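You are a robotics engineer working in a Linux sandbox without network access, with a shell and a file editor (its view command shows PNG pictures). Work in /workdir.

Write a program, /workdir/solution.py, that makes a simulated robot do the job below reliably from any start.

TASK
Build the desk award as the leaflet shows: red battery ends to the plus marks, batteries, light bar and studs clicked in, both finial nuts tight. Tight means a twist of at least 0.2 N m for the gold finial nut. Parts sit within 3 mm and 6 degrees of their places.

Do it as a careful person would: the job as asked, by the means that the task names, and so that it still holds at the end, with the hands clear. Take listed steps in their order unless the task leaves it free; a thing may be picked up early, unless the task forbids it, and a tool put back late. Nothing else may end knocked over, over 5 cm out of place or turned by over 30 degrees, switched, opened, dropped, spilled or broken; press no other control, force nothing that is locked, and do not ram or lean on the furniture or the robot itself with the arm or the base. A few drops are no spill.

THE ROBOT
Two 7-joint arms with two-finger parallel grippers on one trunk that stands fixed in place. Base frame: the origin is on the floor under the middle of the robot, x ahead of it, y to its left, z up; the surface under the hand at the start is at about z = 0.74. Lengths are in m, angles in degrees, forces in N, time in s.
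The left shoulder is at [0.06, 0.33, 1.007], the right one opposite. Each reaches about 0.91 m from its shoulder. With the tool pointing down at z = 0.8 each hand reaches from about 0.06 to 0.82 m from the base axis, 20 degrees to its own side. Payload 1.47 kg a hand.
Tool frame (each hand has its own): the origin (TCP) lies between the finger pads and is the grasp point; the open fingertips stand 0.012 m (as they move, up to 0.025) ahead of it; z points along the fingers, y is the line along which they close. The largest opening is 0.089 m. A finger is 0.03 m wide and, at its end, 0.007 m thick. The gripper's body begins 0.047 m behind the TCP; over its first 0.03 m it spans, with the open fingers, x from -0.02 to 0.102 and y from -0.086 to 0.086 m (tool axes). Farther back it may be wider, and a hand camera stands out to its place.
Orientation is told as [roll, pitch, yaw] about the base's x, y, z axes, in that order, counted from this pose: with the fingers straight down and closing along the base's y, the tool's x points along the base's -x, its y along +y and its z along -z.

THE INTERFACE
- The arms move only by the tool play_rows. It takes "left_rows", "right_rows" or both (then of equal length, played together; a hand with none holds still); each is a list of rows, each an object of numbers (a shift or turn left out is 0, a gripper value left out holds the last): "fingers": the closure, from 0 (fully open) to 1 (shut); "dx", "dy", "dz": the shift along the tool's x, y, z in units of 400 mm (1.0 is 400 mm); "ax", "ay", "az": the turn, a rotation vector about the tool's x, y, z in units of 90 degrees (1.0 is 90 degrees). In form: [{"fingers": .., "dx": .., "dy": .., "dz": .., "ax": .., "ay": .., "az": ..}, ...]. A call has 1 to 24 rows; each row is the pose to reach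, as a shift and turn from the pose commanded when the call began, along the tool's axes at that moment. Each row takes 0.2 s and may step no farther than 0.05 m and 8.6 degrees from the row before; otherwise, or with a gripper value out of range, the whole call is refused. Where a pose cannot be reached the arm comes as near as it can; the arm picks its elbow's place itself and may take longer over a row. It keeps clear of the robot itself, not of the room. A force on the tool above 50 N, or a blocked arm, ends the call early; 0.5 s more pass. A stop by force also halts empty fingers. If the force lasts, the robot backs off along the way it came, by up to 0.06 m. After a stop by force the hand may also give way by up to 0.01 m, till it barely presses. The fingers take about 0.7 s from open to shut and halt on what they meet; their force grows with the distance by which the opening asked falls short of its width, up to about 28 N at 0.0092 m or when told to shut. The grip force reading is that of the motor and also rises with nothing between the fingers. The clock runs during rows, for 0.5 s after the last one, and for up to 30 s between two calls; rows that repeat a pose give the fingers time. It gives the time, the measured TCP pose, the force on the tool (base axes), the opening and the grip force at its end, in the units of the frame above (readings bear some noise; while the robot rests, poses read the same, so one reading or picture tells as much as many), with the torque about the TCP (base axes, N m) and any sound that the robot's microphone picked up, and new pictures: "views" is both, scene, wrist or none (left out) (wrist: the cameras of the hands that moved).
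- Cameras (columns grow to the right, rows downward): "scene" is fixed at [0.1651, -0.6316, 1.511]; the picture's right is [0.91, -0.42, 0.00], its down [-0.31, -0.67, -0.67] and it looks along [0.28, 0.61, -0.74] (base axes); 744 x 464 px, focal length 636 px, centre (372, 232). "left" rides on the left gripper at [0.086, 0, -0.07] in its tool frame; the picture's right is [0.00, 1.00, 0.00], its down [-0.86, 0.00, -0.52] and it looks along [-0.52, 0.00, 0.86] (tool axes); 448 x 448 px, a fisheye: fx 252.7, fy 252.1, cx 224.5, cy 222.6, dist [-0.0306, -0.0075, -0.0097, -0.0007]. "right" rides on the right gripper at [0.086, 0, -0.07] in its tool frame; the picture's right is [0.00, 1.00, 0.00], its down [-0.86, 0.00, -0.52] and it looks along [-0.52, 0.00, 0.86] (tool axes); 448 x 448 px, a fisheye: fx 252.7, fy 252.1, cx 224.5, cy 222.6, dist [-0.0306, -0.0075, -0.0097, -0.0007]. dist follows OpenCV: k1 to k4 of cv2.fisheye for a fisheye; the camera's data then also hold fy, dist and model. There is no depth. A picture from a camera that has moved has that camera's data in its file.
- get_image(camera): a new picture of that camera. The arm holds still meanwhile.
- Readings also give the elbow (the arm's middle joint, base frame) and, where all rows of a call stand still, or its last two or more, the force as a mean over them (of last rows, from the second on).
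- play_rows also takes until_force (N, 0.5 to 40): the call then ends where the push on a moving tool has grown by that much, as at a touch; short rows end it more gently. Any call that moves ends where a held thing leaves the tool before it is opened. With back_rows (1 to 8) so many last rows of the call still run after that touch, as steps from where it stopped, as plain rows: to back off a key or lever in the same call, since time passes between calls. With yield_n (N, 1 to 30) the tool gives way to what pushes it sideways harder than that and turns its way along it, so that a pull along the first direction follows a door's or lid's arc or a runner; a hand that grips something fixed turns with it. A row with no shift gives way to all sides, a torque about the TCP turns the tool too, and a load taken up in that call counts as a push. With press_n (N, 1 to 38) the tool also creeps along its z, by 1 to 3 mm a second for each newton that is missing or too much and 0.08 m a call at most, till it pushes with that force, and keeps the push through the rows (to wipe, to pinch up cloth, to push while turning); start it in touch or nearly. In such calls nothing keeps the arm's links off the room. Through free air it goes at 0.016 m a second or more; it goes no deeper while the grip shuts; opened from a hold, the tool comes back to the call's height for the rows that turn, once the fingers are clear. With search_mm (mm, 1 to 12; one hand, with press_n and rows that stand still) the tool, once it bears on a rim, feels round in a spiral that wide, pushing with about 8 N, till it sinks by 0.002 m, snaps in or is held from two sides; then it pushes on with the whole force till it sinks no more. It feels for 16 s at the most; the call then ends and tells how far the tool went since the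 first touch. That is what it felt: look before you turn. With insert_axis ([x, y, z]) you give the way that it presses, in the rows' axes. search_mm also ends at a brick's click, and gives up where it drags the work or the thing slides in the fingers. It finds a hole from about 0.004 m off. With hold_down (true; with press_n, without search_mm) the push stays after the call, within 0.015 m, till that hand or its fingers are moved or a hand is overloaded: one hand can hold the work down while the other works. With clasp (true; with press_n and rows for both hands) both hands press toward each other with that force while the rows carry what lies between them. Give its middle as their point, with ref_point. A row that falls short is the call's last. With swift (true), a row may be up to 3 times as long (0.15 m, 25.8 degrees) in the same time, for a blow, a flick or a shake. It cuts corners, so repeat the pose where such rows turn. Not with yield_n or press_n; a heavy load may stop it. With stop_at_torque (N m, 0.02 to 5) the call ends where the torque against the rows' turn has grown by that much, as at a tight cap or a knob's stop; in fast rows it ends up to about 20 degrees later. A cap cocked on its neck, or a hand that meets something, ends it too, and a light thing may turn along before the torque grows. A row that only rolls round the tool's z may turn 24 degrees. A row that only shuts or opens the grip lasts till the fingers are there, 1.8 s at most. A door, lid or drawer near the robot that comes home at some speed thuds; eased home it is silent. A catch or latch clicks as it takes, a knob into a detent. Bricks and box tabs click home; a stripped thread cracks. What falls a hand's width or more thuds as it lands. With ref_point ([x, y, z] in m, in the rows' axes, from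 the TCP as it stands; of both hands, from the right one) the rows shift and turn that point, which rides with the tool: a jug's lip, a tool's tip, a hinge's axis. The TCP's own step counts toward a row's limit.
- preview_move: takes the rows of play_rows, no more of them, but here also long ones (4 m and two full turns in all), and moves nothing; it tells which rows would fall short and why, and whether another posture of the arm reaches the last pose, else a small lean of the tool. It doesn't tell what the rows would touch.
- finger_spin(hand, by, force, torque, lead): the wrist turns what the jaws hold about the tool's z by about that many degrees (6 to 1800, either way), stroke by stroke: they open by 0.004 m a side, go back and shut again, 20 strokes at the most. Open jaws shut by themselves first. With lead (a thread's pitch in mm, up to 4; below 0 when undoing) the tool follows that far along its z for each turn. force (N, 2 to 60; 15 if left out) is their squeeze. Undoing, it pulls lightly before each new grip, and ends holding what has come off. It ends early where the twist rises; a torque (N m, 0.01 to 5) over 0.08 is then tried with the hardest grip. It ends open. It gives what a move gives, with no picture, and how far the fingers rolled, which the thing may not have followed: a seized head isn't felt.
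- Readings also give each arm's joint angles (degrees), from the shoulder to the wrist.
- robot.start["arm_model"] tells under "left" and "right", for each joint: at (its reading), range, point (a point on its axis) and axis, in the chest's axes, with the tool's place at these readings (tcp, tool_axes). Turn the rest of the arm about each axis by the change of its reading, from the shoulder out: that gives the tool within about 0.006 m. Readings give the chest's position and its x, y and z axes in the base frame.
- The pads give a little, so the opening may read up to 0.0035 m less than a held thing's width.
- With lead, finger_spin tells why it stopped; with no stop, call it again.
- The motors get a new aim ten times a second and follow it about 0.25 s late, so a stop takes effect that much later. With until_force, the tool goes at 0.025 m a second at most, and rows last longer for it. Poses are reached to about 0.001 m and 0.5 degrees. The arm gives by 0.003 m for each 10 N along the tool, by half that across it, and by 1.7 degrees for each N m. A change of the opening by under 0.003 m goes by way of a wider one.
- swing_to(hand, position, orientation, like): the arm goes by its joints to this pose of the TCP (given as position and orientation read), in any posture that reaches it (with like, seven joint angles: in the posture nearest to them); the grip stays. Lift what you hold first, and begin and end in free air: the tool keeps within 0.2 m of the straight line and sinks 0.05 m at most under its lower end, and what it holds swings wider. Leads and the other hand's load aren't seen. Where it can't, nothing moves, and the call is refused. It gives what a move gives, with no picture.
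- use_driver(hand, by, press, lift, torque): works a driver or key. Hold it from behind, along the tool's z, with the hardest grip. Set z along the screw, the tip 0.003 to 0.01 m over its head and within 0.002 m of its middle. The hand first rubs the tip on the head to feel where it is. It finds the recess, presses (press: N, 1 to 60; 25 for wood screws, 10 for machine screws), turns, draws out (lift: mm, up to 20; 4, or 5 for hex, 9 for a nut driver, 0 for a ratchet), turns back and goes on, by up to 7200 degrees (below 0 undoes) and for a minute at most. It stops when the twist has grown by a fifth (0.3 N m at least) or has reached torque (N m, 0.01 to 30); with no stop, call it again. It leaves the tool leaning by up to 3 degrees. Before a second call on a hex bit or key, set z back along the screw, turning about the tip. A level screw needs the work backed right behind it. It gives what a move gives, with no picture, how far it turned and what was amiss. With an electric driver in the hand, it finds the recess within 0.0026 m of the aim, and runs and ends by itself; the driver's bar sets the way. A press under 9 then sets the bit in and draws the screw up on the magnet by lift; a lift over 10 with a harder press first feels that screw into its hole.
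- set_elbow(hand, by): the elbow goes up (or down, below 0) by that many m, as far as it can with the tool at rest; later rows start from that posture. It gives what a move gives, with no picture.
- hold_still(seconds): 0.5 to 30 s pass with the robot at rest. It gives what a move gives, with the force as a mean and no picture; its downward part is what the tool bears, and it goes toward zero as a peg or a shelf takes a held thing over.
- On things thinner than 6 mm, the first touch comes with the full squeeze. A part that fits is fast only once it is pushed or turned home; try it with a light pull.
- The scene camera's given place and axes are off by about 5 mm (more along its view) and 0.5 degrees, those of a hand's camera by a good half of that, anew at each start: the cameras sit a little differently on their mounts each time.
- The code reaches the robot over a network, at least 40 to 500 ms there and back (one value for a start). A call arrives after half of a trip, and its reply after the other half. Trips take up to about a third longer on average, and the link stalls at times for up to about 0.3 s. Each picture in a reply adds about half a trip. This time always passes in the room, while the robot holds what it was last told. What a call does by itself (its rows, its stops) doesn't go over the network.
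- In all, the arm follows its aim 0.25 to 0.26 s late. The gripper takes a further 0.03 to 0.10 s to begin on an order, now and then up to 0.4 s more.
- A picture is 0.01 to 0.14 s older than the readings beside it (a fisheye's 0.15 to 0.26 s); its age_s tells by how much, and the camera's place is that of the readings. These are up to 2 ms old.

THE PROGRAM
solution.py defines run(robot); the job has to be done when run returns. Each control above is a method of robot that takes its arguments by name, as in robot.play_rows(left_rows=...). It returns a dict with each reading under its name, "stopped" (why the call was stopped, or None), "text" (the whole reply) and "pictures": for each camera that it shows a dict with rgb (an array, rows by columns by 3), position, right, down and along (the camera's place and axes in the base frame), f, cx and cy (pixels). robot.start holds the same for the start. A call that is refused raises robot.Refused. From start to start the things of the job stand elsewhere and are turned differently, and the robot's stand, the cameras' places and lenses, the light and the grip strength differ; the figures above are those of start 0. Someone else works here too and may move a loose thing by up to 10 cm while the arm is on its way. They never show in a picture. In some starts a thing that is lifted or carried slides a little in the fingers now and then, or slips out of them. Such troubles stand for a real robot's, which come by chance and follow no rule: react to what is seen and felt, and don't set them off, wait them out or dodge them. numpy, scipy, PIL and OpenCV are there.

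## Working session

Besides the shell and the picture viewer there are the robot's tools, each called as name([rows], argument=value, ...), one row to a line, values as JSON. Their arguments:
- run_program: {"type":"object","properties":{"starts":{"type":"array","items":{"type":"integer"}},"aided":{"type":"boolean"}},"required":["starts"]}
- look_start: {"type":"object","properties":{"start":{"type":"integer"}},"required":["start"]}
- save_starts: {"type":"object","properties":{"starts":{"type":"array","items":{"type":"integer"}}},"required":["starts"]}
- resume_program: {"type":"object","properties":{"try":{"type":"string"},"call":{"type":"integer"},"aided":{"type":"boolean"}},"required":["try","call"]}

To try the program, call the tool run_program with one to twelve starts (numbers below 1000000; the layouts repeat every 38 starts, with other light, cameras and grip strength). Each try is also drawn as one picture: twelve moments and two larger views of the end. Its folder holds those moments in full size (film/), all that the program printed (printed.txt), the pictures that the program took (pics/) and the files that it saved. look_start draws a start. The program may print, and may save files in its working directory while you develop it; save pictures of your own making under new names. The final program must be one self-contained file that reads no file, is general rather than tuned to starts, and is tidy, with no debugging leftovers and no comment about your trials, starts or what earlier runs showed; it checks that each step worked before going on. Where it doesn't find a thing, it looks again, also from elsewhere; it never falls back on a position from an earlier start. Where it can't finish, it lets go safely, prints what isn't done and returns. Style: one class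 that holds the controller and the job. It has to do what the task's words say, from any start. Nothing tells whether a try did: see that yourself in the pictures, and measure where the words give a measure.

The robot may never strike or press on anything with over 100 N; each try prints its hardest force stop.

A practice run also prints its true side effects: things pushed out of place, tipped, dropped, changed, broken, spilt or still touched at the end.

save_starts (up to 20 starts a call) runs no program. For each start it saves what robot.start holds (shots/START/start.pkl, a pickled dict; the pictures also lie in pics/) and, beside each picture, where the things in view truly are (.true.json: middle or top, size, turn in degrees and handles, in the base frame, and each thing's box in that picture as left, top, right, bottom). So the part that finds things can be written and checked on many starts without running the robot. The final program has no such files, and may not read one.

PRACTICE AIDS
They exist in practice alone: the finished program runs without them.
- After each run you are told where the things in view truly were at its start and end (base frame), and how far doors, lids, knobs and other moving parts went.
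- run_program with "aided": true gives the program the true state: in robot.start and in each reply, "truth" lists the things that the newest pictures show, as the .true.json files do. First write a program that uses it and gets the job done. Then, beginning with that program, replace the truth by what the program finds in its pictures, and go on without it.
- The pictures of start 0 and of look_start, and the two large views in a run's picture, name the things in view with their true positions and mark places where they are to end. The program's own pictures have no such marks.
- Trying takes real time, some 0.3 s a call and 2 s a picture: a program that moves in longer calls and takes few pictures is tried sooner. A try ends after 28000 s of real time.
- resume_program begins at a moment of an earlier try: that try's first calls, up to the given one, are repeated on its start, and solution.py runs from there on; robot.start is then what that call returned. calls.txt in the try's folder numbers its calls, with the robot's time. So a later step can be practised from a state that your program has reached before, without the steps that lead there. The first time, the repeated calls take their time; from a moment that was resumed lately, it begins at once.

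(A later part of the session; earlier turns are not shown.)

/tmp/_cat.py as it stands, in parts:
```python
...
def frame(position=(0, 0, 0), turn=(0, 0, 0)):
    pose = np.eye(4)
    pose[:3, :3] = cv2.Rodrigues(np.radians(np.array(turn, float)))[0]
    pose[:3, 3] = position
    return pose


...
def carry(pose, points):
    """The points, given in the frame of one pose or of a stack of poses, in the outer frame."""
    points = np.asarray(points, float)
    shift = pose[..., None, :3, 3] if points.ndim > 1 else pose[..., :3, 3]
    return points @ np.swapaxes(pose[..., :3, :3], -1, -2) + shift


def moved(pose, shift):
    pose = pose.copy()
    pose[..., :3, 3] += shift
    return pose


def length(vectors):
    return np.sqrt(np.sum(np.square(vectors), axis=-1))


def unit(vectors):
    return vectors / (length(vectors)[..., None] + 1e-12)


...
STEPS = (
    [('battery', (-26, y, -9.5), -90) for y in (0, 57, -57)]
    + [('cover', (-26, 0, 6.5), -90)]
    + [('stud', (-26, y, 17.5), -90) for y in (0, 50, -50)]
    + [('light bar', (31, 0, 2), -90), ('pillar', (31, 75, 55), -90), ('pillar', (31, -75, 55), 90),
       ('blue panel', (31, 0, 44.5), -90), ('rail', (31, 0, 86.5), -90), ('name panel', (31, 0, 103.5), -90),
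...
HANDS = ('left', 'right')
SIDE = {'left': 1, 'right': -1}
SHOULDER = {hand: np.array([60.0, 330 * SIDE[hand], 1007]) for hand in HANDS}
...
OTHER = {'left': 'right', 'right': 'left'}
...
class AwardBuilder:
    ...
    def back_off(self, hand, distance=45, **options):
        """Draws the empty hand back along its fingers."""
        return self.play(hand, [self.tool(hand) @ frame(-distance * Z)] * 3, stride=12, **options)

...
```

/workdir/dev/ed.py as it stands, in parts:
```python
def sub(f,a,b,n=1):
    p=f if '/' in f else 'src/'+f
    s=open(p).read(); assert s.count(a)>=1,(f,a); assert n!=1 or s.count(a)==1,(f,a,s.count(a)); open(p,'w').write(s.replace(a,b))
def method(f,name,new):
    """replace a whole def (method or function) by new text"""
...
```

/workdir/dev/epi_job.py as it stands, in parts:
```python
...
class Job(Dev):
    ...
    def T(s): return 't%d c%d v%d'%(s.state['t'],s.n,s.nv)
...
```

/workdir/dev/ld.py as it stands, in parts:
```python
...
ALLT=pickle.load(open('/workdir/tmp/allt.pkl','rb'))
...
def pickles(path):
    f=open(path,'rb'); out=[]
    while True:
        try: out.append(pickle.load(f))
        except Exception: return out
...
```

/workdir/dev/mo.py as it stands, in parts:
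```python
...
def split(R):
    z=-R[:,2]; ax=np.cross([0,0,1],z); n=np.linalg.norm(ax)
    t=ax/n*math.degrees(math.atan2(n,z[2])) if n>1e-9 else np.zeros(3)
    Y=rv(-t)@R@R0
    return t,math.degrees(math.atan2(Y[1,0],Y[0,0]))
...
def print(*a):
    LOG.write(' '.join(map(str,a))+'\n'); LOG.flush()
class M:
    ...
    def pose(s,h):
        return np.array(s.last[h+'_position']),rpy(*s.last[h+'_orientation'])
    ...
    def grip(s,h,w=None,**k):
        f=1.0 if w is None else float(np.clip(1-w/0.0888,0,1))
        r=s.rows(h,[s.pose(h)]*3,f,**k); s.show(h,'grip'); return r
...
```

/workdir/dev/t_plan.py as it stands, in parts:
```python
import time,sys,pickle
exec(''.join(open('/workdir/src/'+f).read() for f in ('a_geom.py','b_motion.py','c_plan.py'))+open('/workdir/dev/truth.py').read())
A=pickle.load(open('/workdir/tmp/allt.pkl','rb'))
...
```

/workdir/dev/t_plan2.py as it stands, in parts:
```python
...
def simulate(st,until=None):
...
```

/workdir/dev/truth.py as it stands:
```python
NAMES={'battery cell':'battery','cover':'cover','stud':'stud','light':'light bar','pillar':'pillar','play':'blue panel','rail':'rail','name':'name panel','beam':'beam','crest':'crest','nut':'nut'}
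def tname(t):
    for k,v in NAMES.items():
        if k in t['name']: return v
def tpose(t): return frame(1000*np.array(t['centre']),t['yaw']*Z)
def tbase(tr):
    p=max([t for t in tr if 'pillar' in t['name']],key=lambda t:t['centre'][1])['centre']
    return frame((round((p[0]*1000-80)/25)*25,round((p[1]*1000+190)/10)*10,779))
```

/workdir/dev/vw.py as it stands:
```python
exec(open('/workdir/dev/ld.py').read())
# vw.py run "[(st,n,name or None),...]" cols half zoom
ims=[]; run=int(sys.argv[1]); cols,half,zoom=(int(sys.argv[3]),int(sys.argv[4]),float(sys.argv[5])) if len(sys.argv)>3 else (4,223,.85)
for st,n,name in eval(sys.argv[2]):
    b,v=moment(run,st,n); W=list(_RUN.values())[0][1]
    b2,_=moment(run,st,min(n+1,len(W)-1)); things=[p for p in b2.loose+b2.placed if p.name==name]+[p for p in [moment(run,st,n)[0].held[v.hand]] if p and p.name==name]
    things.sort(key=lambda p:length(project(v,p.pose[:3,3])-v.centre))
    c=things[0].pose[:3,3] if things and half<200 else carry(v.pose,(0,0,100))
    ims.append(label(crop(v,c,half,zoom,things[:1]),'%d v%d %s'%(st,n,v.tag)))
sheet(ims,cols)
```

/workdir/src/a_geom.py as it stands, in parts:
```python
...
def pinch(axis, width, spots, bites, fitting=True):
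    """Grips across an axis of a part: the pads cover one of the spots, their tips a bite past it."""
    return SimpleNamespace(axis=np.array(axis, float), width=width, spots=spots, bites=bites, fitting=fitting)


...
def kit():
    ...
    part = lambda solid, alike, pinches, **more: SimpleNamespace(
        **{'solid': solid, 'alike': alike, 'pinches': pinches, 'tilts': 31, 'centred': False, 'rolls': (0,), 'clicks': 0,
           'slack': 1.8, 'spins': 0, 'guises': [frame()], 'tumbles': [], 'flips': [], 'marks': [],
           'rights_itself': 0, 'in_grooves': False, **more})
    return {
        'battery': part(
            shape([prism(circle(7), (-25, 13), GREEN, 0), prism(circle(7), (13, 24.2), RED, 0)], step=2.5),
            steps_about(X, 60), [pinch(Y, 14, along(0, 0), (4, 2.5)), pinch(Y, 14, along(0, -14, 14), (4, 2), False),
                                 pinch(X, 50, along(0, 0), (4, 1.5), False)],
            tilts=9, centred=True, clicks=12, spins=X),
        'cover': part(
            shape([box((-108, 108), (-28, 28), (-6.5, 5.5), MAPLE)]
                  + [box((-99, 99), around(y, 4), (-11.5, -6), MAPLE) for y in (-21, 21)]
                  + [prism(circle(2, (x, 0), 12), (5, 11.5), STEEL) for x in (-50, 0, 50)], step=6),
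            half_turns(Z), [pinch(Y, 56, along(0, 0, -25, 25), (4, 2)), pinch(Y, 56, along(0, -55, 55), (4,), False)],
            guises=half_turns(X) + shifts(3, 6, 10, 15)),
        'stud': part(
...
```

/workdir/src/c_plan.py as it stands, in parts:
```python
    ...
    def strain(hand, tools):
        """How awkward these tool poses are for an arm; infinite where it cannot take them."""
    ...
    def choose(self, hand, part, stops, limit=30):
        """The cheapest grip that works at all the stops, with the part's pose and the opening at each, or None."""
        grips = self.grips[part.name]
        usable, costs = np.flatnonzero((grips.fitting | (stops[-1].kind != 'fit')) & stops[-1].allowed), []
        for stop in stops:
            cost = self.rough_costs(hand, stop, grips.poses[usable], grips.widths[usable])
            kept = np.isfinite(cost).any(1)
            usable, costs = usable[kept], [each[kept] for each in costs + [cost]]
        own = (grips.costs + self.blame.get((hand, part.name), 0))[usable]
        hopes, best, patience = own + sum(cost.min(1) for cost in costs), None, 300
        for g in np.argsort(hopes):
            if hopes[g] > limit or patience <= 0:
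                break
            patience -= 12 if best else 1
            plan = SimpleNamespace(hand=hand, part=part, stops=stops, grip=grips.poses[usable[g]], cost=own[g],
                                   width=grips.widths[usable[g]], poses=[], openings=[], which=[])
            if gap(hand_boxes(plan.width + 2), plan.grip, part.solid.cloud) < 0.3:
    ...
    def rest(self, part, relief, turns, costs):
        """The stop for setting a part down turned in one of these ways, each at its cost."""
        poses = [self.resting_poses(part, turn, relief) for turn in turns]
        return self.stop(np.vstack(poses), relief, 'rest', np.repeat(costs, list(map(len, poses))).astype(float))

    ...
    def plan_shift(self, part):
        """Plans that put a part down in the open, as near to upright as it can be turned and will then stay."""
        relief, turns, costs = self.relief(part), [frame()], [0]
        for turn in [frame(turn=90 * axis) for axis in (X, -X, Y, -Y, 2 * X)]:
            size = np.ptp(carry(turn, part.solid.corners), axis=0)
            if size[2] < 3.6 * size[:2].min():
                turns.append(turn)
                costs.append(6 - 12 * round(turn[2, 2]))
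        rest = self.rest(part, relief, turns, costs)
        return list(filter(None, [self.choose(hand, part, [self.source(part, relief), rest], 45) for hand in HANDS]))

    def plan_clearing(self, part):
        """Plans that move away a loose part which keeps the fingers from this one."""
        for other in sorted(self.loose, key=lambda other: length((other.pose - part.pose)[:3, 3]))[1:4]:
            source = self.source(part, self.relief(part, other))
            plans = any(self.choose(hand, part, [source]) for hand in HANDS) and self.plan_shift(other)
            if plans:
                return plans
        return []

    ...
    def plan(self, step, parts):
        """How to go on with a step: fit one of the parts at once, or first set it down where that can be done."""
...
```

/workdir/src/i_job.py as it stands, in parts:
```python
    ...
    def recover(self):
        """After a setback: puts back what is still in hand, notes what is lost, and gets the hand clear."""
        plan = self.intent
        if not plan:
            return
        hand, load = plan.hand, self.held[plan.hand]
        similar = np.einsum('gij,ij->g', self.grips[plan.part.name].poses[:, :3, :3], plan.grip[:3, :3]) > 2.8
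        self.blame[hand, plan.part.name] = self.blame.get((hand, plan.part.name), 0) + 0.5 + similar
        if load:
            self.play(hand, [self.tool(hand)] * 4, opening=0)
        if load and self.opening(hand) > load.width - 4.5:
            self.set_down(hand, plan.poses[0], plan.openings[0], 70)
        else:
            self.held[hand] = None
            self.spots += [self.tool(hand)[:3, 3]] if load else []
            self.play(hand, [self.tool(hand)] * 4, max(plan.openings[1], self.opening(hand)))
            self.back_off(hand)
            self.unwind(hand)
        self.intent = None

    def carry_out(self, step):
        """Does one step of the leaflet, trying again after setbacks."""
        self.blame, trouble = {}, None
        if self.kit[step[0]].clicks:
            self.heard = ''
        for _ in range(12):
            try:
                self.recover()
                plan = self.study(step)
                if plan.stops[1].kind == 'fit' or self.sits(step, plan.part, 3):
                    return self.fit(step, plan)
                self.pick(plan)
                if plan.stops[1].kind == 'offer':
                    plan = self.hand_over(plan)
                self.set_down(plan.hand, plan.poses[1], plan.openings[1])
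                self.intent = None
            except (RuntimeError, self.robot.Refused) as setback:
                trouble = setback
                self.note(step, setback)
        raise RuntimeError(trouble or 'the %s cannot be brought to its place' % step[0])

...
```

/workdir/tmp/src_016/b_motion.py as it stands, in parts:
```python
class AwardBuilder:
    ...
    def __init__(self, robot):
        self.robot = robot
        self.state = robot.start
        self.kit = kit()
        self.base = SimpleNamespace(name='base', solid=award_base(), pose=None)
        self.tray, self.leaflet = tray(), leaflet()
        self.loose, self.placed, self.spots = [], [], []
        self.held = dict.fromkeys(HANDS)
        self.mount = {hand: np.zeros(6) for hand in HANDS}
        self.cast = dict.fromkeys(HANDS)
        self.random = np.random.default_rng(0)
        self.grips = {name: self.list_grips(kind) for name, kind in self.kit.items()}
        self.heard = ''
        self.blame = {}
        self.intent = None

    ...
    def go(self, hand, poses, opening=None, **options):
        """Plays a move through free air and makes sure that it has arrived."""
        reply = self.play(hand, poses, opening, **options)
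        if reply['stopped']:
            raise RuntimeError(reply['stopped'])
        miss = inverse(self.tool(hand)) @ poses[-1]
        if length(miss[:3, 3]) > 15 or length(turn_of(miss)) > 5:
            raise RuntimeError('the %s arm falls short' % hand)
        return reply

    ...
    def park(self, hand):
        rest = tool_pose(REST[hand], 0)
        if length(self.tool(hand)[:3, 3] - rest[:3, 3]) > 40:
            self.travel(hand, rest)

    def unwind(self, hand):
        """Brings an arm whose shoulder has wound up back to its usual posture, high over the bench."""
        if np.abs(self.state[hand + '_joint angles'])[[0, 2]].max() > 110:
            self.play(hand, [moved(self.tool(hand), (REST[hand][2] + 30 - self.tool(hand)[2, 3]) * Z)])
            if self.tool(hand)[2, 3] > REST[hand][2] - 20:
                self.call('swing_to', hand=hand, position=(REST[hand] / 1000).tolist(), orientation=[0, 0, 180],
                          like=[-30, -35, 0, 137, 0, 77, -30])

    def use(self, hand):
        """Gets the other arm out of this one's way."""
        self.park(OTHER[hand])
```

```bash
cd /workdir && cp -r src tmp/src_020 && cat dev/ed.py && python - <<'E'
exec(open('/workdir/dev/ed.py').read())
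method('c_plan','strain','''    def strain(self, hand, tools):
        """How awkward these tool poses are for an arm; infinite where it cannot take them."""
        along = tools[..., :3, 2]
        flange = tools[..., :3, 3] - 247 * along - SHOULDER[hand]
        forearm = flange - 200 * Z
        ahead = unit(forearm - np.sum(forearm * along, -1, keepdims=True) * along)
        reach = length(flange - 76 * ahead)
        twist = np.degrees(np.arccos(np.clip(np.sum(ahead * tools[..., :3, 0], -1), -1, 1)))
        bend = np.sum(unit(forearm) * along, -1)
        across = length(flange[..., :2] + (0, 2 * SHOULDER[hand][1]))
        column = length((carry(tools, [(0, -60, -50), (0, 60, -50), (0, 0, -227)]) - SHOULDER[hand])[..., :2]).min(-1)
        cost = ((np.maximum(twist - 90, 0) / 30) ** 2 + twist / 400 + np.maximum(reach - 610, 0) / 15
                + np.maximum(165 - reach, 0) / 12 + np.maximum(bend - 0.85, 0) * 30 + np.maximum(290 - across, 0) / 20
                + np.maximum(-SIDE[hand] * tools[..., 1, 3] - 50, 0) / 100 + np.maximum(135 - column, 0) / 10)
        impossible = (reach > 641) | (reach < 125) | (twist > 138) | (flange[..., 0] < 40) | (across < 220) | (column < 100)
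        return np.where(impossible, np.inf, cost + self.misgivings(hand, tools))

    def misgivings(self, hand, tools):
        """The cost of tool poses like those with which the present step has already gone wrong."""
        cost = 0
        for failed, weight in self.failures[hand]:
            near = length(tools[..., :3, 3] - failed[:3, 3]) < 60
            cost += weight * near * (0.5 + (np.sum(tools[..., :3, :3] * failed[:3, :3], (-1, -2)) > 2.8))
        return np.minimum(cost, 8)
''')
E
sed -n '/def list_grips/,/def crowding/p' src/c_plan.py | tail -36
```

```text
def sub(f,a,b,n=1):
    p=f if '/' in f else 'src/'+f
    s=open(p).read(); assert s.count(a)>=1,(f,a); assert n!=1 or s.count(a)==1,(f,a,s.count(a)); open(p,'w').write(s.replace(a,b))
def method(f,name,new):
    """replace a whole def (method or function) by new text"""
    import re
    p=f if '/' in f else 'src/'+f
    s=open(p).read(); m=re.search(r'^( *)(@staticmethod\n *)?def %s\('%name,s,re.M); assert m,(f,name)
    ind=len(m.group(1)); rest=s[m.end():]
    e=re.search(r'\n\n+(?= {0,%d}\S)'%ind,rest)
    end=m.end()+e.start()+1 if e else len(s)
    open(p,'w').write(s[:m.start()]+new.lstrip('\n').rstrip()+'\n'+s[end:] if new.strip() else s[:m.start()]+s[end:].lstrip('\n'))
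        grips = []
        for way in kind.pinches:
            down = -Z if abs(way.axis[2]) < 0.5 else Y
            for angle in list(range(-180, 180, 15)) + [-8, 8]:
                approach = carry(frame(turn=angle * way.axis), down)
                askew = abs((angle + 45) % 90 - 45)
                for closing in (way.axis, -way.axis):
                    turned = np.eye(4)
                    turned[:3, :3] = np.stack([np.cross(closing, approach), closing, approach], 1)
                    grips += [
                        (moved(turned, spot + turned[:3, :3] @ (aside, 0, bite - tip_reach(way.width))), way.width,
                         way.fitting and abs(angle) <= kind.tilts and not (aside and kind.centred),
                         0.3 * i + 0.9 * k + abs(aside) / (10 if askew > 10 else 5) + askew / 45)
                        for i, spot in enumerate(way.spots) for k, bite in enumerate(way.bites) if bite > 1.2 or askew < 10
                        for aside in (0, -7, 7, -11, 11)]
        poses, widths, fitting, costs = map(np.array, zip(*grips))
        return SimpleNamespace(poses=poses, widths=widths, fitting=fitting, costs=costs)

    @staticmethod
    def strain(hand, tools):
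        """How awkward these tool poses are for an arm; infinite where it cannot take them."""
        along = tools[..., :3, 2]
        flange = tools[..., :3, 3] - 247 * along - SHOULDER[hand]
        forearm = flange - 200 * Z
        ahead = unit(forearm - np.sum(forearm * along, -1, keepdims=True) * along)
        reach = length(flange - 76 * ahead)
        twist = np.degrees(np.arccos(np.clip(np.sum(ahead * tools[..., :3, 0], -1), -1, 1)))
        bend = np.sum(unit(forearm) * along, -1)
        across = length(flange[..., :2] + (0, 2 * SHOULDER[hand][1]))
        cost = ((np.maximum(twist - 90, 0) / 30) ** 2 + twist / 400 + np.maximum(reach - 610, 0) / 15
                + np.maximum(170 - reach, 0) / 25 + np.maximum(bend - 0.85, 0) * 30 + np.maximum(290 - across, 0) / 20
                + np.maximum(-SIDE[hand] * tools[..., 1, 3] - 50, 0) / 100)
        return np.where((reach > 641) | (reach < 100) | (twist > 138) | (flange[..., 0] < 40) | (across < 220), np.inf, cost)

    @staticmethod
    def crowding(stop, tool, width):Traceback (most recent call last):
  File "<stdin>", line 2, in <module>
  File "<string>", line 8, in method
FileNotFoundError: [Errno 2] No such file or directory: 'src/c_plan'
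```

```bash
cd /workdir && python - <<'E'
exec(open('/workdir/dev/ed.py').read())
method('c_plan.py','strain','''    def strain(self, hand, tools):
        """How awkward these tool poses are for an arm; infinite where it cannot take them."""
        along = tools[..., :3, 2]
        flange = tools[..., :3, 3] - 247 * along - SHOULDER[hand]
        forearm = flange - 200 * Z
        ahead = unit(forearm - np.sum(forearm * along, -1, keepdims=True) * along)
        reach = length(flange - 76 * ahead)
        twist = np.degrees(np.arccos(np.clip(np.sum(ahead * tools[..., :3, 0], -1), -1, 1)))
        bend = np.sum(unit(forearm) * along, -1)
        across = length(flange[..., :2] + (0, 2 * SHOULDER[hand][1]))
        column = length((carry(tools, [(0, -60, -50), (0, 60, -50), (0, 0, -227)]) - SHOULDER[hand])[..., :2]).min(-1)
        cost = ((np.maximum(twist - 90, 0) / 30) ** 2 + twist / 400 + np.maximum(reach - 610, 0) / 15
                + np.maximum(165 - reach, 0) / 12 + np.maximum(bend - 0.85, 0) * 30 + np.maximum(290 - across, 0) / 20
                + np.maximum(-SIDE[hand] * tools[..., 1, 3] - 50, 0) / 100 + np.maximum(135 - column, 0) / 10)
        impossible = (reach > 641) | (reach < 125) | (twist > 138) | (flange[..., 0] < 40) | (across < 220) | (column < 100)
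        return np.where(impossible, np.inf, cost + self.misgivings(hand, tools))

    def misgivings(self, hand, tools):
        """The cost of tool poses like those with which the present step has already gone wrong."""
        count = 0
        for failed in self.failed[hand]:
            near = length(tools[..., :3, 3] - failed[:3, 3]) < 60
            count += near * (0.5 + (np.sum(tools[..., :3, :3] * failed[:3, :3], (-1, -2)) > 2.8))
        return np.minimum(count ** 2 / 3, 8)
''')
sub('c_plan.py',"own = (grips.costs + self.blame.get((hand, part.name), 0))[usable]","own = grips.costs[usable]")
sub('b_motion.py',"        self.blame = {}\n","        self.failed = {hand: [] for hand in HANDS}\n")
sub('b_motion.py',"""            raise RuntimeError('the %s arm falls short' % hand)""","""            self.failed[hand].append(poses[-1])
            raise RuntimeError('the %s arm falls short' % hand)""")
sub('b_motion.py','''        """Gets the other arm out of this one's way."""
        self.park(OTHER[hand])''','''        """Gets an arm ready for work and the other one out of its way."""
        self.park(OTHER[hand])
        self.unwind(hand)''')
sub('i_job.py',"""        similar = np.einsum('gij,ij->g', self.grips[plan.part.name].poses[:, :3, :3], plan.grip[:3, :3]) > 2.8
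        self.blame[hand, plan.part.name] = self.blame.get((hand, plan.part.name), 0) + 0.5 + similar
""","""        self.failed[hand] += [pose @ plan.grip for pose in plan.poses]
""")
sub('i_job.py',"""            self.back_off(hand)
            self.unwind(hand)
""","""            self.back_off(hand)
""")
sub('i_job.py',"self.blame, trouble = {}, None","self.failed, trouble = {hand: [] for hand in HANDS}, None")
E
python dev/t_why.py "[(20,162,29,2),(20,164,123,12)]"; dev/par.sh dev/t_plan2.py 38 76
```

```text
== 162 battery [-222. -305.  -30.] [ 203. -325.  749.] up [0.2  0.08 0.98] x [-0.24  0.97 -0.03]
162 left src [0, 8, 15, 30, 45, 60, 75, 90, 105, 120, 135, 150, 165, 180] rest [0, 8, 15, 30, 45, 60] both 22 6.7
    [ 0.  6. 21.] 5.0 0.3 (inf, None) (0, 59) 1.0
    [ 0. 11. 19.] 4.7 0.0 (inf, None) (0, 59) 1.0
    [ 0.  6. 21.] 5.5 0.3 (inf, None) (0.8, 59) 1.0
162 right src [0, 8, 15, 30, 45, 60, 75, 90, 105, 120, 135, 150, 165, 180] rest [0, 8, 15, 30, 45, 60] both 11 2.7
    [ 0.  6. 21.] 1.0 0.3 (inf, None) (0, 59) 1.0
    [ 0. 11. 19.] 0.8 0.0 (inf, None) (0, 59) 1.0
    [ 0.  8. 20.] 0.9 0.1 (inf, None) (0, 59) 1.0
plan None 4.8s
== 164 name panel [-232.  276.  -33.] [242. 356. 746.] up [-0.93  0.21 -0.31] x [0.2  0.98 0.06]
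164 left src [] rest [0, 8, 15, 30, 45, 60] both 0 inf
164 right src [] rest [0, 8, 15, 30, 45, 60] both 0 inf
plan None 0.6s
38 L0 | rest battery l 7[0,0] | rest battery r 7[3,14] 8s
40 L2 2s
42 L4 2s
44 L6 | rest battery l 14[32,14] 4s
46 L8 | rest nut r 7[14,14] 3s
48 L10 | rest battery r 10[30,14] | offer light bar r 6[0,45] | take 3[45,0] | rest nut r 7[10,29] 4s
50 L12 | rest battery r 8[0,0] | rest battery r 6[15,14] | NONE 12 name panel [([245,355,747],102)] 6s
52 L14 4s
54 L16 | rest battery r 6[0,0] | rest nut r 9[14,14] 4s
56 L18 | offer beam r 14[17,45] | take 3[45,0] | offer beam r 7[0,45] | take 3[45,0] 2s
58 L20 | rest battery r 7[17,0] 4s
60 L22 | rest battery r 6[0,0] | rest battery r 13[10,7] 5s
62 L24 | rest name panel l 15[45,45] 2s
64 L26 2s
66 L28 | rest stud r 12[9,40] | offer light bar l 6[0,45] | take 3[45,0] 3s
68 L30 | rest stud r 14[13,41] | rest nut r 7[15,14] | rest nut r 5[7,7] 4s
70 L32 | rest battery r 5[7,7] | rest battery r 10[7,7] | rest nut r 4[0,0] | rest nut r 6[14,14] 7s
72 L34 3s
74 L36 3s
39 L1 | rest battery r 12[12,0] 5s
41 L3 | rest battery r 7[15,14] 4s
43 L5 | offer light bar l 6[0,45] | take 3[45,0] | rest nut r 5[0,0] 3s
45 L7 | rest battery r 8[0,0] | offer light bar r 6[0,45] | take 3[45,0] 4s
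47 L9 2s
49 L11 | rest battery r 11[26,14] | rest light bar r 14[11,7] 4s
51 L13 | rest stud r 11[15,14] 3s
53 L15 | rest battery r 13[15,14] 4s
55 L17 | rest battery r 5[6,0] | rest rail l 5[0,0] 4s
57 L19 | rest battery r 7[7,7] | rest stud r 15[41,13] | rest nut r 4[0,0] 4s
59 L21 2s
61 L23 | offer rail l 6[0,45] | take 3[45,0] 3s
63 L25 | rest nut r 8[15,14] 4s
65 L27 3s
67 L29 3s
69 L31 | rest nut r 5[14,14] 4s
71 L33 | rest battery r 8[27,14] 6s
73 L35 3s
75 L37 | rest battery r 6[0,0] | rest stud r 15[11,45] | rest nut l 6[14,14] | rest nut r 9[22,29] 7s
```

```bash
cd /workdir && for d in runs/*_start50 runs/*_start126 runs/*_start12 runs/*_start88; do [ -f $d/log.txt ] && { echo $d; awk '/^STEP/{on=index($0,"STEP name")==1} on' $d/log.txt | head -14 | cut -c1-190; }; done; python dev/vw.py 20 "[(164,121,'name panel'),(164,123,'name panel')]" 2 200 1.5
```

```text
runs/010_start50
runs/016_start126
STEP name panel 0 t726 c341 v102 cpu59
  over [244.0,357.0,746.0] [] t726 c341 v102
  re name panel d[-0.8,0.0,0.2] y-101 t105 s0.94 f0.80 err[0.1,0.7,0.1] ty-101,106 v105
  over [243.0,357.0,746.0] [] t743 c347 v105
  re name panel d[-0.1,0.2,-0.0] y78 t104 s0.94 f0.78 err[0.1,1.0,0.1] ty-101,106 v108
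  over [243.0,357.0,746.0] [] t759 c354 v108
  re name panel d[0.1,0.0,0.5] y78 t108 s0.94 f0.80 err[0.1,1.0,0.6] ty-101,106 v111
  over [243.0,357.0,747.0] [] t775 c361 v111
  re name panel d[0.0,-0.0,-0.9] y78 t104 s0.92 f0.77 err[0.2,1.0,-0.3] ty-101,106 v114
  over [243.0,357.0,746.0] [] t792 c368 v114
  re name panel d[-0.3,-0.1,0.4] y78 t104 s0.94 f0.79 err[-0.2,0.9,0.0] ty-101,106 v117
  SETBACK no way is seen to take the name panel t808 c375 v117
  over [243.0,357.0,746.0] [] t808 c375 v117
  re name panel d[0.2,0.1,-0.3] y78 t104 s0.93 f0.79 err[0.1,1.0,-0.2] ty-101,106 v120
```

View /workdir/tmp/a.png

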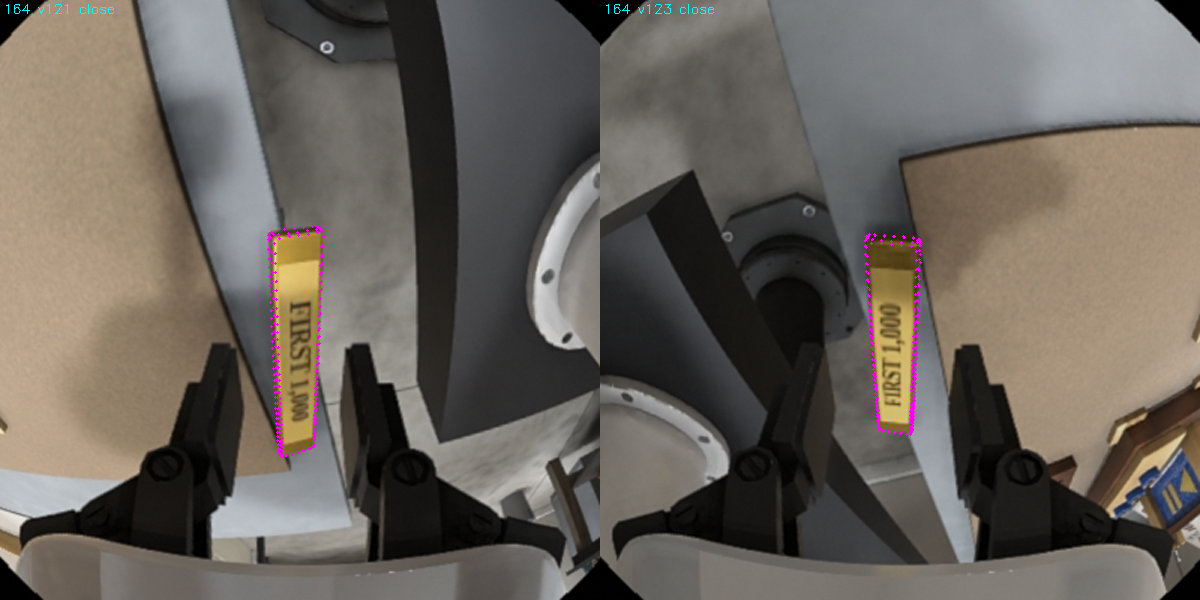

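```bash
cd /workdir && python - <<'E'
exec(open('/workdir/dev/ed.py').read())
sub('c_plan.py',"""                         0.3 * i + 0.9 * k + abs(aside) / (10 if askew > 10 else 5) + askew / 45)
                        for i, spot in enumerate(way.spots) for k, bite in enumerate(way.bites) if bite > 1.2 or askew < 10
                        for aside in (0, -7, 7, -11, 11)]""","""                         0.3 * i + 0.9 * k + abs(aside) / (10 if askew > 10 else 5) + askew / 45 + 3 * (askew > 10 and bite < 1.2))
                        for i, spot in enumerate(way.spots) for k, bite in enumerate(way.bites)
                        for aside in (0, -7, 7, -11, 11)]""")
E
python dev/t_why.py "[(20,162,29,2),(20,164,123,12),(20,164,121,12),(16,126,108,12),(16,126,105,12)]"; python dev/t_plan2.py "[50,48]"
```

```text
== 162 battery [-222. -305.  -30.] [ 203. -325.  749.] up [0.2  0.08 0.98] x [-0.24  0.97 -0.03]
162 left src [0, 8, 15, 30, 45, 60, 75, 90, 105, 120, 135, 150, 165, 180] rest [0, 8, 15, 30, 45, 60] both 22 6.7
    [ 0.  6. 21.] 5.0 0.3 (inf, None) (0, 59) 1.0
    [ 0. 11. 19.] 4.7 0.0 (inf, None) (0, 59) 1.0
    [ 0.  6. 21.] 5.5 0.3 (inf, None) (0.8, 59) 1.0
162 right src [0, 8, 15, 30, 45, 60, 75, 90, 105, 120, 135, 150, 165, 180] rest [0, 8, 15, 30, 45, 60] both 11 2.7
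    [ 0.  6. 21.] 1.0 0.3 (inf, None) (0, 59) 1.0
    [ 0. 11. 19.] 0.8 0.0 (inf, None) (0, 59) 1.0
    [ 0.  8. 20.] 0.9 0.1 (inf, None) (0, 59) 1.0
plan None 6.2s
== 164 name panel [-232.  276.  -33.] [242. 356. 746.] up [-0.93  0.21 -0.31] x [0.2  0.98 0.06]
164 left src [90] rest [0, 8, 15, 30, 45, 60] both 0 inf
164 right src [] rest [0, 8, 15, 30, 45, 60] both 0 inf
plan ('right', 'rest', np.float64(0.1), array([ 502., -350.,  747.]), array([0., 0., 1.])) 1.0s
== 164 name panel [-230.  277.  -33.] [244. 357. 746.] up [-0.95  0.2  -0.22] x [0.19 0.98 0.06]
164 left src [90] rest [0, 8, 15, 30, 45, 60] both 0 inf
164 right src [] rest [0, 8, 15, 30, 45, 60] both 0 inf
plan ('left', 'rest', np.float64(25.4), array([348., 266., 752.]), array([0., 1., 0.])) 0.5s
== 126 name panel [-231.  277.  -33.] [243. 357. 746.] up [-0.95  0.2  -0.25] x [0.2  0.98 0.04]
126 left src [90] rest [0, 8, 15, 30, 45, 60] both 0 inf
126 right src [] rest [0, 8, 15, 30, 45, 60] both 0 inf
plan ('right', 'rest', np.float64(0.1), array([ 502., -350.,  747.]), array([0., 0., 1.])) 0.8s
== 126 name panel [-231.  276.  -33.] [243. 357. 746.] up [-0.94  0.2  -0.27] x [-0.2  -0.98 -0.05]
126 left src [90] rest [0, 8, 15, 30, 45, 60] both 0 inf
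126 right src [] rest [0, 8, 15, 30, 45, 60] both 0 inf
plan ('right', 'rest', np.float64(0.1), array([ 502., -350.,  747.]), array([0., 0., 1.])) 0.6s
50 L12 | rest battery r 8[0,0] | rest battery r 6[15,14] | rest name panel l 27[11,14] | offer name panel r 8[0,45] | take 3[45,0] 5s
48 L10 | rest battery r 10[30,14] | offer light bar r 6[0,45] | take 3[45,0] | rest nut r 7[10,29] 4s
```

```bash
cd /workdir && python - <<'E'
exec(open('/workdir/dev/ed.py').read())
sub('c_plan.py',"""        rest = self.rest(part, relief, turns, costs)
        return list(""","""        rest = self.rest(part, relief, turns, costs)
        rest.poses, rest.costs = np.vstack([rest.poses, moved(rest.poses, 3 * Z)]), np.append(rest.costs, rest.costs + 8)
        return list(""")
sub('c_plan.py',"""            plans = any(self.choose(hand, part, [source]) for hand in HANDS) and self.plan_shift(other)
""","""            near = length(carry(part.pose, part.solid.edge)[:, None] - carry(other.pose, other.solid.edge[::4])).min() < 100
            plans = near and any(self.choose(hand, part, [source]) for hand in HANDS) and self.plan_shift(other)
""")
E
cat > dev/t_plan3.py <<'E'
exec(open('/workdir/dev/t_plan2.py').read().split("if __name__")[0])
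# plans under small pose errors: only the steps that were not simple
_setup=setup
for st in eval(sys.argv[1]):
    for seed in range(int(sys.argv[2]) if len(sys.argv)>2 else 3):
        rng=np.random.default_rng(seed)
        def setup(st):
            b=_setup(st)
            for p in b.loose: p.pose=moved(p.pose,rng.normal(0,(.8,.8,.4)))@frame(turn=rng.normal(0,1,3))
            return b
        simulate(st)
E
python dev/t_why.py "[(20,164,123,12),(20,164,121,12),(16,126,108,12),(16,126,105,12)]" | grep plan; timeout 500 python dev/t_plan3.py "[50,48]" 5
```

```text
plan ('left', 'rest', np.float64(34.1), array([348., 266., 755.]), array([0., 1., 0.])) 0.6s
plan ('left', 'rest', np.float64(25.4), array([348., 266., 752.]), array([0., 1., 0.])) 0.5s
plan ('left', 'rest', np.float64(34.2), array([348., 266., 755.]), array([0., 1., 0.])) 0.5s
plan ('left', 'rest', np.float64(34.5), array([348., 266., 755.]), array([0., 1., 0.])) 0.5s
50 L12 | rest battery r 9[4,0] | rest battery r 7[13,14] | rest name panel l 26[11,14] | offer name panel r 8[0,45] | take 3[45,0] 7s
50 L12 | rest battery r 8[1,0] | rest battery r 7[15,14] | rest name panel l 34[11,14] | offer name panel r 8[0,45] | take 3[45,0] 7s
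50 L12 | rest battery r 6[0,0] | rest battery r 7[5,0] | rest name panel l 22[29,29] | offer name panel r 8[0,45] | take 3[45,0] 7s
50 L12 | rest battery r 8[4,0] | rest battery r 7[6,0] | rest name panel l 22[29,29] | offer name panel r 8[0,45] | take 3[45,0] 7s
50 L12 | rest battery r 8[0,0] | rest battery r 7[8,14] | rest name panel l 26[12,14] | offer name panel r 8[0,45] | take 3[45,0] 7s
48 L10 | NONE 2 battery [([202,-324,748],20)] | offer light bar r 6[1,45] | take 3[45,0] | rest nut r 7[11,29] 8s
48 L10 | rest battery r 8[23,14] | offer light bar r 6[0,45] | take 3[45,0] | rest nut r 7[12,29] 5s
48 L10 | NONE 2 battery [([203,-325,748],20)] | offer light bar r 6[1,45] | take 3[45,0] | rest nut r 7[11,29] 6s
48 L10 | rest battery r 8[24,14] | offer light bar r 6[1,45] | take 3[45,0] | rest nut r 7[12,29] 4s
48 L10 | rest battery r 10[23,14] | offer light bar r 6[0,45] | take 3[45,0] | rest nut r 7[12,29] 6s
```

```bash
cd /workdir && ls -d runs/*_start48 runs/*_start124 runs/*_start86; awk '/^STEP/{on=index($0,"STEP battery")==1} on' runs/016_start124/log.txt | tail -22 | cut -c1-190; python - <<'E'
exec(open('/workdir/dev/t_plan2.py').read().split("if __name__")[0])
b=simulate(48,2); p=[q for q in b.loose if q.name=='battery'][0]
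print(b.base.pose[:3,3],p.pose.round(2)); print([t for t in ALLT[10] if 'battery c' in t['name']])
pl=b.plan(STEPS[2],[p]); T=pl.poses[0]@pl.grip; print(pl.width,pl.openings,pl.cost,T.round(2),pl.grip.round(2))
E
```

```text
runs/010_start48
runs/015_start86
runs/016_start124
  re battery d[0.3,0.2,-0.1] y-142 t0 s0.89 f0.74 err[-0.2,0.5,0.0] ty-143,0 v24
  plan right fit 5.2 [233.0,-257.0,756.0] > [399.0,37.0,769.0] lean [0.0,12.0] head [37.0,90.0] grip [0.0,0.0,21.0] [32, 19]
  held w14.0 [0.2,0.0,-0.5] t190 c70 v25
  gauge [0.1,0.1,0.1] err[-0.3,-0.2,-0.3] ty-90,11 v25
  sink [0.4,0.1,5.5] F [0.0,0.0,0.0] c78
   >> 79  snap
  press 12  [0.7,0.1,0.2] F [-0.0,-5.0,10.0] c79
  check [0.0,-0.1,-0.0] [-0.0,-0.0,-0.0] f0.68 s0.80 TRUE[0.3,-0.4,0.5] y-90 t11 v28
STEP battery -57 t211 c82 v28 cpu34
  re battery d[0.1,0.1,-0.1] y102 t0 s0.90 f0.63 err[-1.3,-0.0,0.0] ty103,0 v30
  plan right relay 3.6 [201.0,-324.0,747.0] > [292.0,-322.0,756.0] lean [21.0,15.0] head [13.0,-0.0] grip [0.0,6.0,21.0] [62, 59]
  held w50.2 [-0.1,0.0,-0.5] t234 c95 v31
  gauge [0.0,0.0,-0.0] err[-0.9,0.1,-0.4] ty90,6 v31
  sink [-0.1,-0.3,0.6] F [0.0,0.0,1.0] c100
  re battery d[0.4,0.2,-0.5] y90 t0 s0.91 f0.85 err[-0.7,-0.1,0.0] ty90,0 v34
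  plan right fit 2.1 [292.0,-322.0,756.0] > [399.0,-77.0,769.0] lean [8.0,10.0] head [-90.0,90.0] grip [-3.0,0.0,21.0] [32, 23]
  held w13.8 [0.3,0.0,-0.2] t267 c115 v35
  gauge [0.2,0.2,0.0] err[-0.0,0.3,0.4] ty-90,5 v35
  sink [0.1,-0.4,4.5] F [1.0,0.0,-1.0] c123
   >> 124  snap
  press 12  [0.4,-0.2,0.3] F [-4.0,-4.0,11.0] c124
  check [-0.4,0.3,0.6] [-1.0,-0.0,0.0] f0.59 s0.77 TRUE[0.3,-0.4,0.5] y-90 t5 v38
[424.61217631 -20.32596682 778.95637371] [[-2.4000e-01 -9.1000e-01  3.4000e-01  2.0190e+02]
 [ 9.7000e-01 -2.2000e-01  1.0000e-01 -3.2479e+02]
 [-2.0000e-02  3.6000e-01  9.3000e-01  7.4837e+02]
 [ 0.0000e+00  0.0000e+00  0.0000e+00  1.0000e+00]]
[{'name': 'maple battery cover', 'centre': [0.27, 0.23, 0.76], 'size': [0.216, 0.056, 0.023], 'yaw': -90.0, 'tilt': 0, 'foot_top_z': [0.749, 0.772], 'box': [220, 10, 386, 74]}, {'name': 'green battery cell', 'centre': [0.202, -0.324, 0.747], 'size': [0.05, 0.014, 0.014], 'yaw': 103.0, 'tilt': 0, 'foot_top_z': [0.74, 0.754], 'box': [-8, 52, 11, 77]}, {'name': 'green battery cell', 'centre': [0.233, -0.258, 0.756], 'size': [0.05, 0.014, 0.014], 'yaw': -143.0, 'tilt': 0, 'foot_top_z': [0.749, 0.763], 'box': [-6, 44, 32, 89]}, {'name': 'green battery cell', 'centre': [0.384, -0.429, 0.747], 'size': [0.05, 0.014, 0.014], 'yaw': -145.0, 'tilt': 0, 'foot_top_z': [0.74, 0.754], 'box': [-29, 138, -11, 167]}]
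50 [57, 59] 10.020668994371388 [[ 8.4000e-01  2.4000e-01 -4.8000e-01  2.0161e+02]
 [ 2.0000e-01 -9.7000e-01 -1.4000e-01 -3.2448e+02]
 [-5.0000e-01  2.0000e-02 -8.7000e-01  7.7000e+02]
 [ 0.0000e+00  0.0000e+00  0.0000e+00  1.0000e+00]] [[ 0.   -1.    0.    0.  ]
 [-0.97 -0.    0.26  5.81]
 [-0.26 -0.   -0.97 20.83]
 [ 0.    0.    0.    1.  ]]
```

```bash
cd /workdir && python - <<'E'
exec(open('/workdir/dev/ld.py').read())
V=pickles('/workdir/runs/016_start124/views.pkl')
for v in V[28:33]: print(v['number'],v['tag'],v['tool'][:3,3].round(),v['tool'][:3,2].round(2),v['tool'][:3,0].round(2),v.get('joints'))
E
grep -n "^MAT\b\|^MAT =" runs/016_start124/solution.py; python dev/vw.py 16 "[(124,29,'battery'),(124,30,'battery')]" 2 160 1.8
```

```text
28 close [ 193. -238.  826.] [-0.35 -0.08 -0.93] [ 0.91  0.21 -0.36] [157.4, 51.5, -124.1, 167.1, 40.8, 78.9, -20.0]
29 close [ 213. -322.  811.] [-0.35 -0.09 -0.93] [ 0.91  0.21 -0.36] [149.8, 40.0, -135.7, 171.1, 24.9, 64.6, -27.1]
30 pick [ 198. -325.  768.] [-0.35 -0.08 -0.93] [ 0.91  0.21 -0.36] [159.1, 26.9, -145.1, 176.3, 17.7, 49.3, -19.3]
31 hover [ 286. -322.  801.] [-0.26  0.   -0.97] [ 0.97 -0.   -0.26] [144.0, 21.9, -138.7, 163.3, 19.0, 50.5, -13.0]
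32 close [ 366. -281.  837.] [ 0.    0.14 -0.99] [-0.   -0.99 -0.14] [135.1, 28.0, -127.7, 157.4, 41.7, 48.3, 63.6]
317:MAT = ((-210, 320), (-368, 368))
```

View /workdir/tmp/a.png

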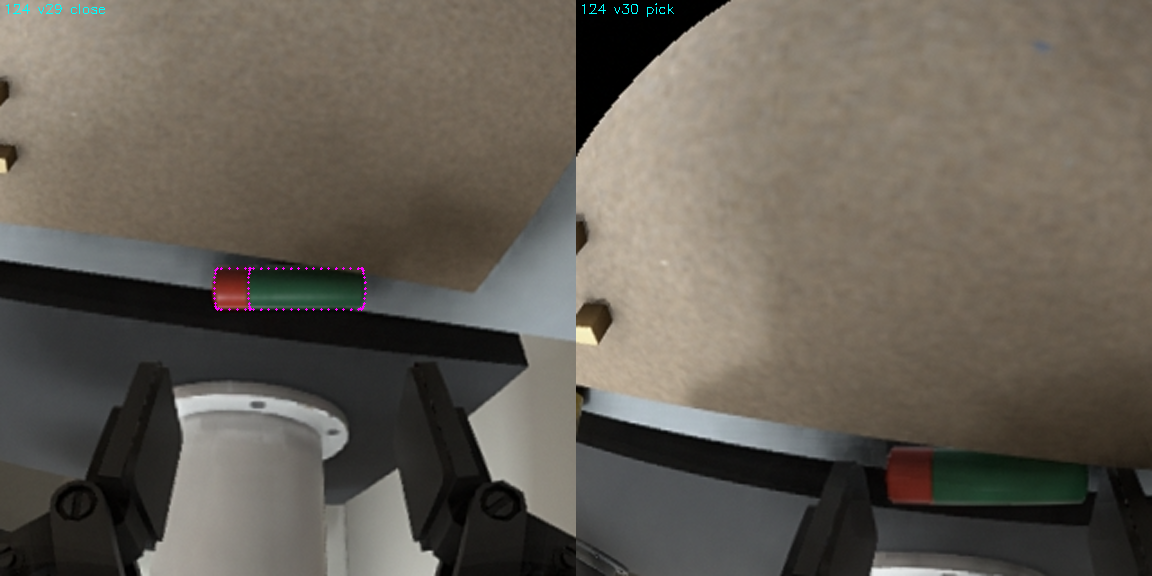

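```bash
cd /workdir && python - <<'E'
exec(open('/workdir/dev/ed.py').read())
sub('a_geom.py',"pinch(X, 50, along(0, 0), (4, 1.5), False)],","pinch(X, 50, [(0, 0, 0), (0, 2.5, 0)], (4, 1.5), False)],")
E
timeout 500 python dev/t_plan3.py "[48]" 6 | cut -c1-100; awk '/^STEP/{on=index($0,"STEP light")==1} on' runs/020_start170/log.txt | head -40 | cut -c1-170
```

```text
48 L10 | rest battery r 8[23,14] | offer light bar r 6[1,45] | take 3[45,0] | rest nut r 7[11,29] 5s
48 L10 | rest battery r 8[23,14] | offer light bar r 6[0,45] | take 3[45,0] | rest nut r 7[12,29] 4s
48 L10 | rest battery r 9[23,14] | offer light bar r 6[1,45] | take 3[45,0] | rest nut r 7[11,29] 5s
48 L10 | rest battery r 8[24,14] | offer light bar r 6[1,45] | take 3[45,0] | rest nut r 7[12,29] 5s
48 L10 | rest battery r 8[23,14] | offer light bar r 6[0,45] | take 3[45,0] | rest nut r 7[12,29] 5s
48 L10 | rest battery r 8[22,14] | offer light bar r 6[1,45] | take 3[45,0] | rest nut r 7[10,29] 5s
STEP light bar 0 t563 c258 v73 cpu54
  re light bar d[-0.2,0.4,-0.2] y163 t0 s0.39 f0.87  v75
  plan right fit 2.7 [298.0,-291.0,757.0] > [456.0,-21.0,781.0] lean [0.0,6.0] head [-16.0,90.0] grip [18.0,0.0,27.0] [33, 20]
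  held w15.3 [0.0,0.0,1.0] t582 c267 v76
  gauge [-0.4,-1.3,0.4]  v76
  sink [1.7,0.6,7.0] F [0.0,1.0,0.0] c274
  press 10 {'search_mm': 3} [-0.5,-7.4,3.8] F [2.0,3.0,7.0] M [0.03,-0.04] c275
  sink [-0.5,-7.9,3.9] F [0.0,-1.0,1.0] c276
  check [0.7,0.7,1.1] [-2.0,-1.0,1.0] f0.55 s-0.02  v80
  press 14  [456.7,-19.9,816.4] F [-4.0,-2.0,13.0] M [-0.22,0.22] c287
  press 22  [456.8,-18.7,816.1] F [-7.0,-4.0,22.0] M [-0.38,0.36] c288
  press 30  [457.2,-17.8,816.1] F [-12.0,-5.0,30.0] M [-0.48,0.54] c289
  SETBACK the light bar does not click in t642 c292 v82
  re light bar d[-3.0,-9.0,2.1] y90 t6 s0.63 f0.88  v84
  plan left fit 5.8 [454.0,-29.0,784.0] > [456.0,-21.0,781.0] lean [7.0,6.0] head [-90.0,-90.0] grip [18.0,0.0,27.0] [33, 20]
  held w15.8 [-0.4,0.0,0.4] t671 c305 v85
  gauge [-0.1,-0.1,-0.1]  v85
  sink [0.1,-0.0,4.0] F [0.0,0.0,2.0] c311
  check [-0.7,-0.5,-0.7] [0.0,-0.0,1.0] f0.16 s-0.76  v89
  SETBACK the light bar does not sit in its place t688 c315 v89
  re light bar d[-1.2,0.6,6.7] y-90 t90 s0.36 f0.35  v91
  re light bar d[0.9,-0.5,-0.5] y-90 t89 s0.64 f0.44  v93
  plan left offer 13.3 [455.0,-21.0,786.0] > [420.0,0.0,1000.0] lean [11.0,46.0] head [-90.0,3.0] grip [-34.0,-27.0,0.0] [34, 25]
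  SETBACK the fingers have not closed on the light bar t733 c331 v94
  re light bar d[1.2,-0.3,-0.8] y90 t101 s0.36 f0.69  v96
  plan right offer 11.6 [456.0,-22.0,786.0] > [420.0,0.0,1000.0] lean [14.0,46.0] head [91.0,-3.0] grip [34.0,-27.0,0.0] [23, 25]
  reach short [-0.2,0.0,-1.0] F [0.0,-0.0,0.0] c339
  SETBACK the light bar is not between the fingers t756 c339 v97
  re light bar d[-2.4,-0.9,0.9] y90 t89 s0.33 f0.49  v99
  plan left offer 14.8 [454.0,-23.0,786.0] > [420.0,0.0,1000.0] lean [11.0,46.0] head [-89.0,3.0] grip [-34.0,-27.0,0.0] [34, 25]
  SETBACK the light bar is not between the fingers t782 c349 v100
  re light bar d[-0.5,4.5,0.0] y89 t89 s0.40 f0.66  v102
  plan right offer 12.0 [453.0,-18.0,787.0] > [420.0,0.0,1000.0] lean [0.0,45.0] head [90.0,-0.0] grip [-45.0,24.0,0.0] [34, 25]
   >> 358 e tool passed its limit at 50 N (the readings are from after the stop)
  SETBACK stopped in row 7 (right hand): the force on the tool passed its limit at 50 N (the readings are from after the stop); the commanded pose is  t805 c358 v102
  re light bar d[4.3,-3.3,-0.0] y-90 t89 s0.87 f0.58  v104
  plan left offer 16.3 [458.0,-21.0,786.0] > [420.0,0.0,1000.0] lean [11.0,46.0] head [-90.0,3.0] grip [-34.0,-27.0,0.0] [34, 25]
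  SETBACK the light bar is not between the fingers t829 c367 v105
  re light bar d[-1.9,-0.1,0.0] y90 t89 s0.29 f0.48  v107
  re light bar d[-0.5,0.1,-0.0] y89 t89 s0.26 f0.42  v109
```

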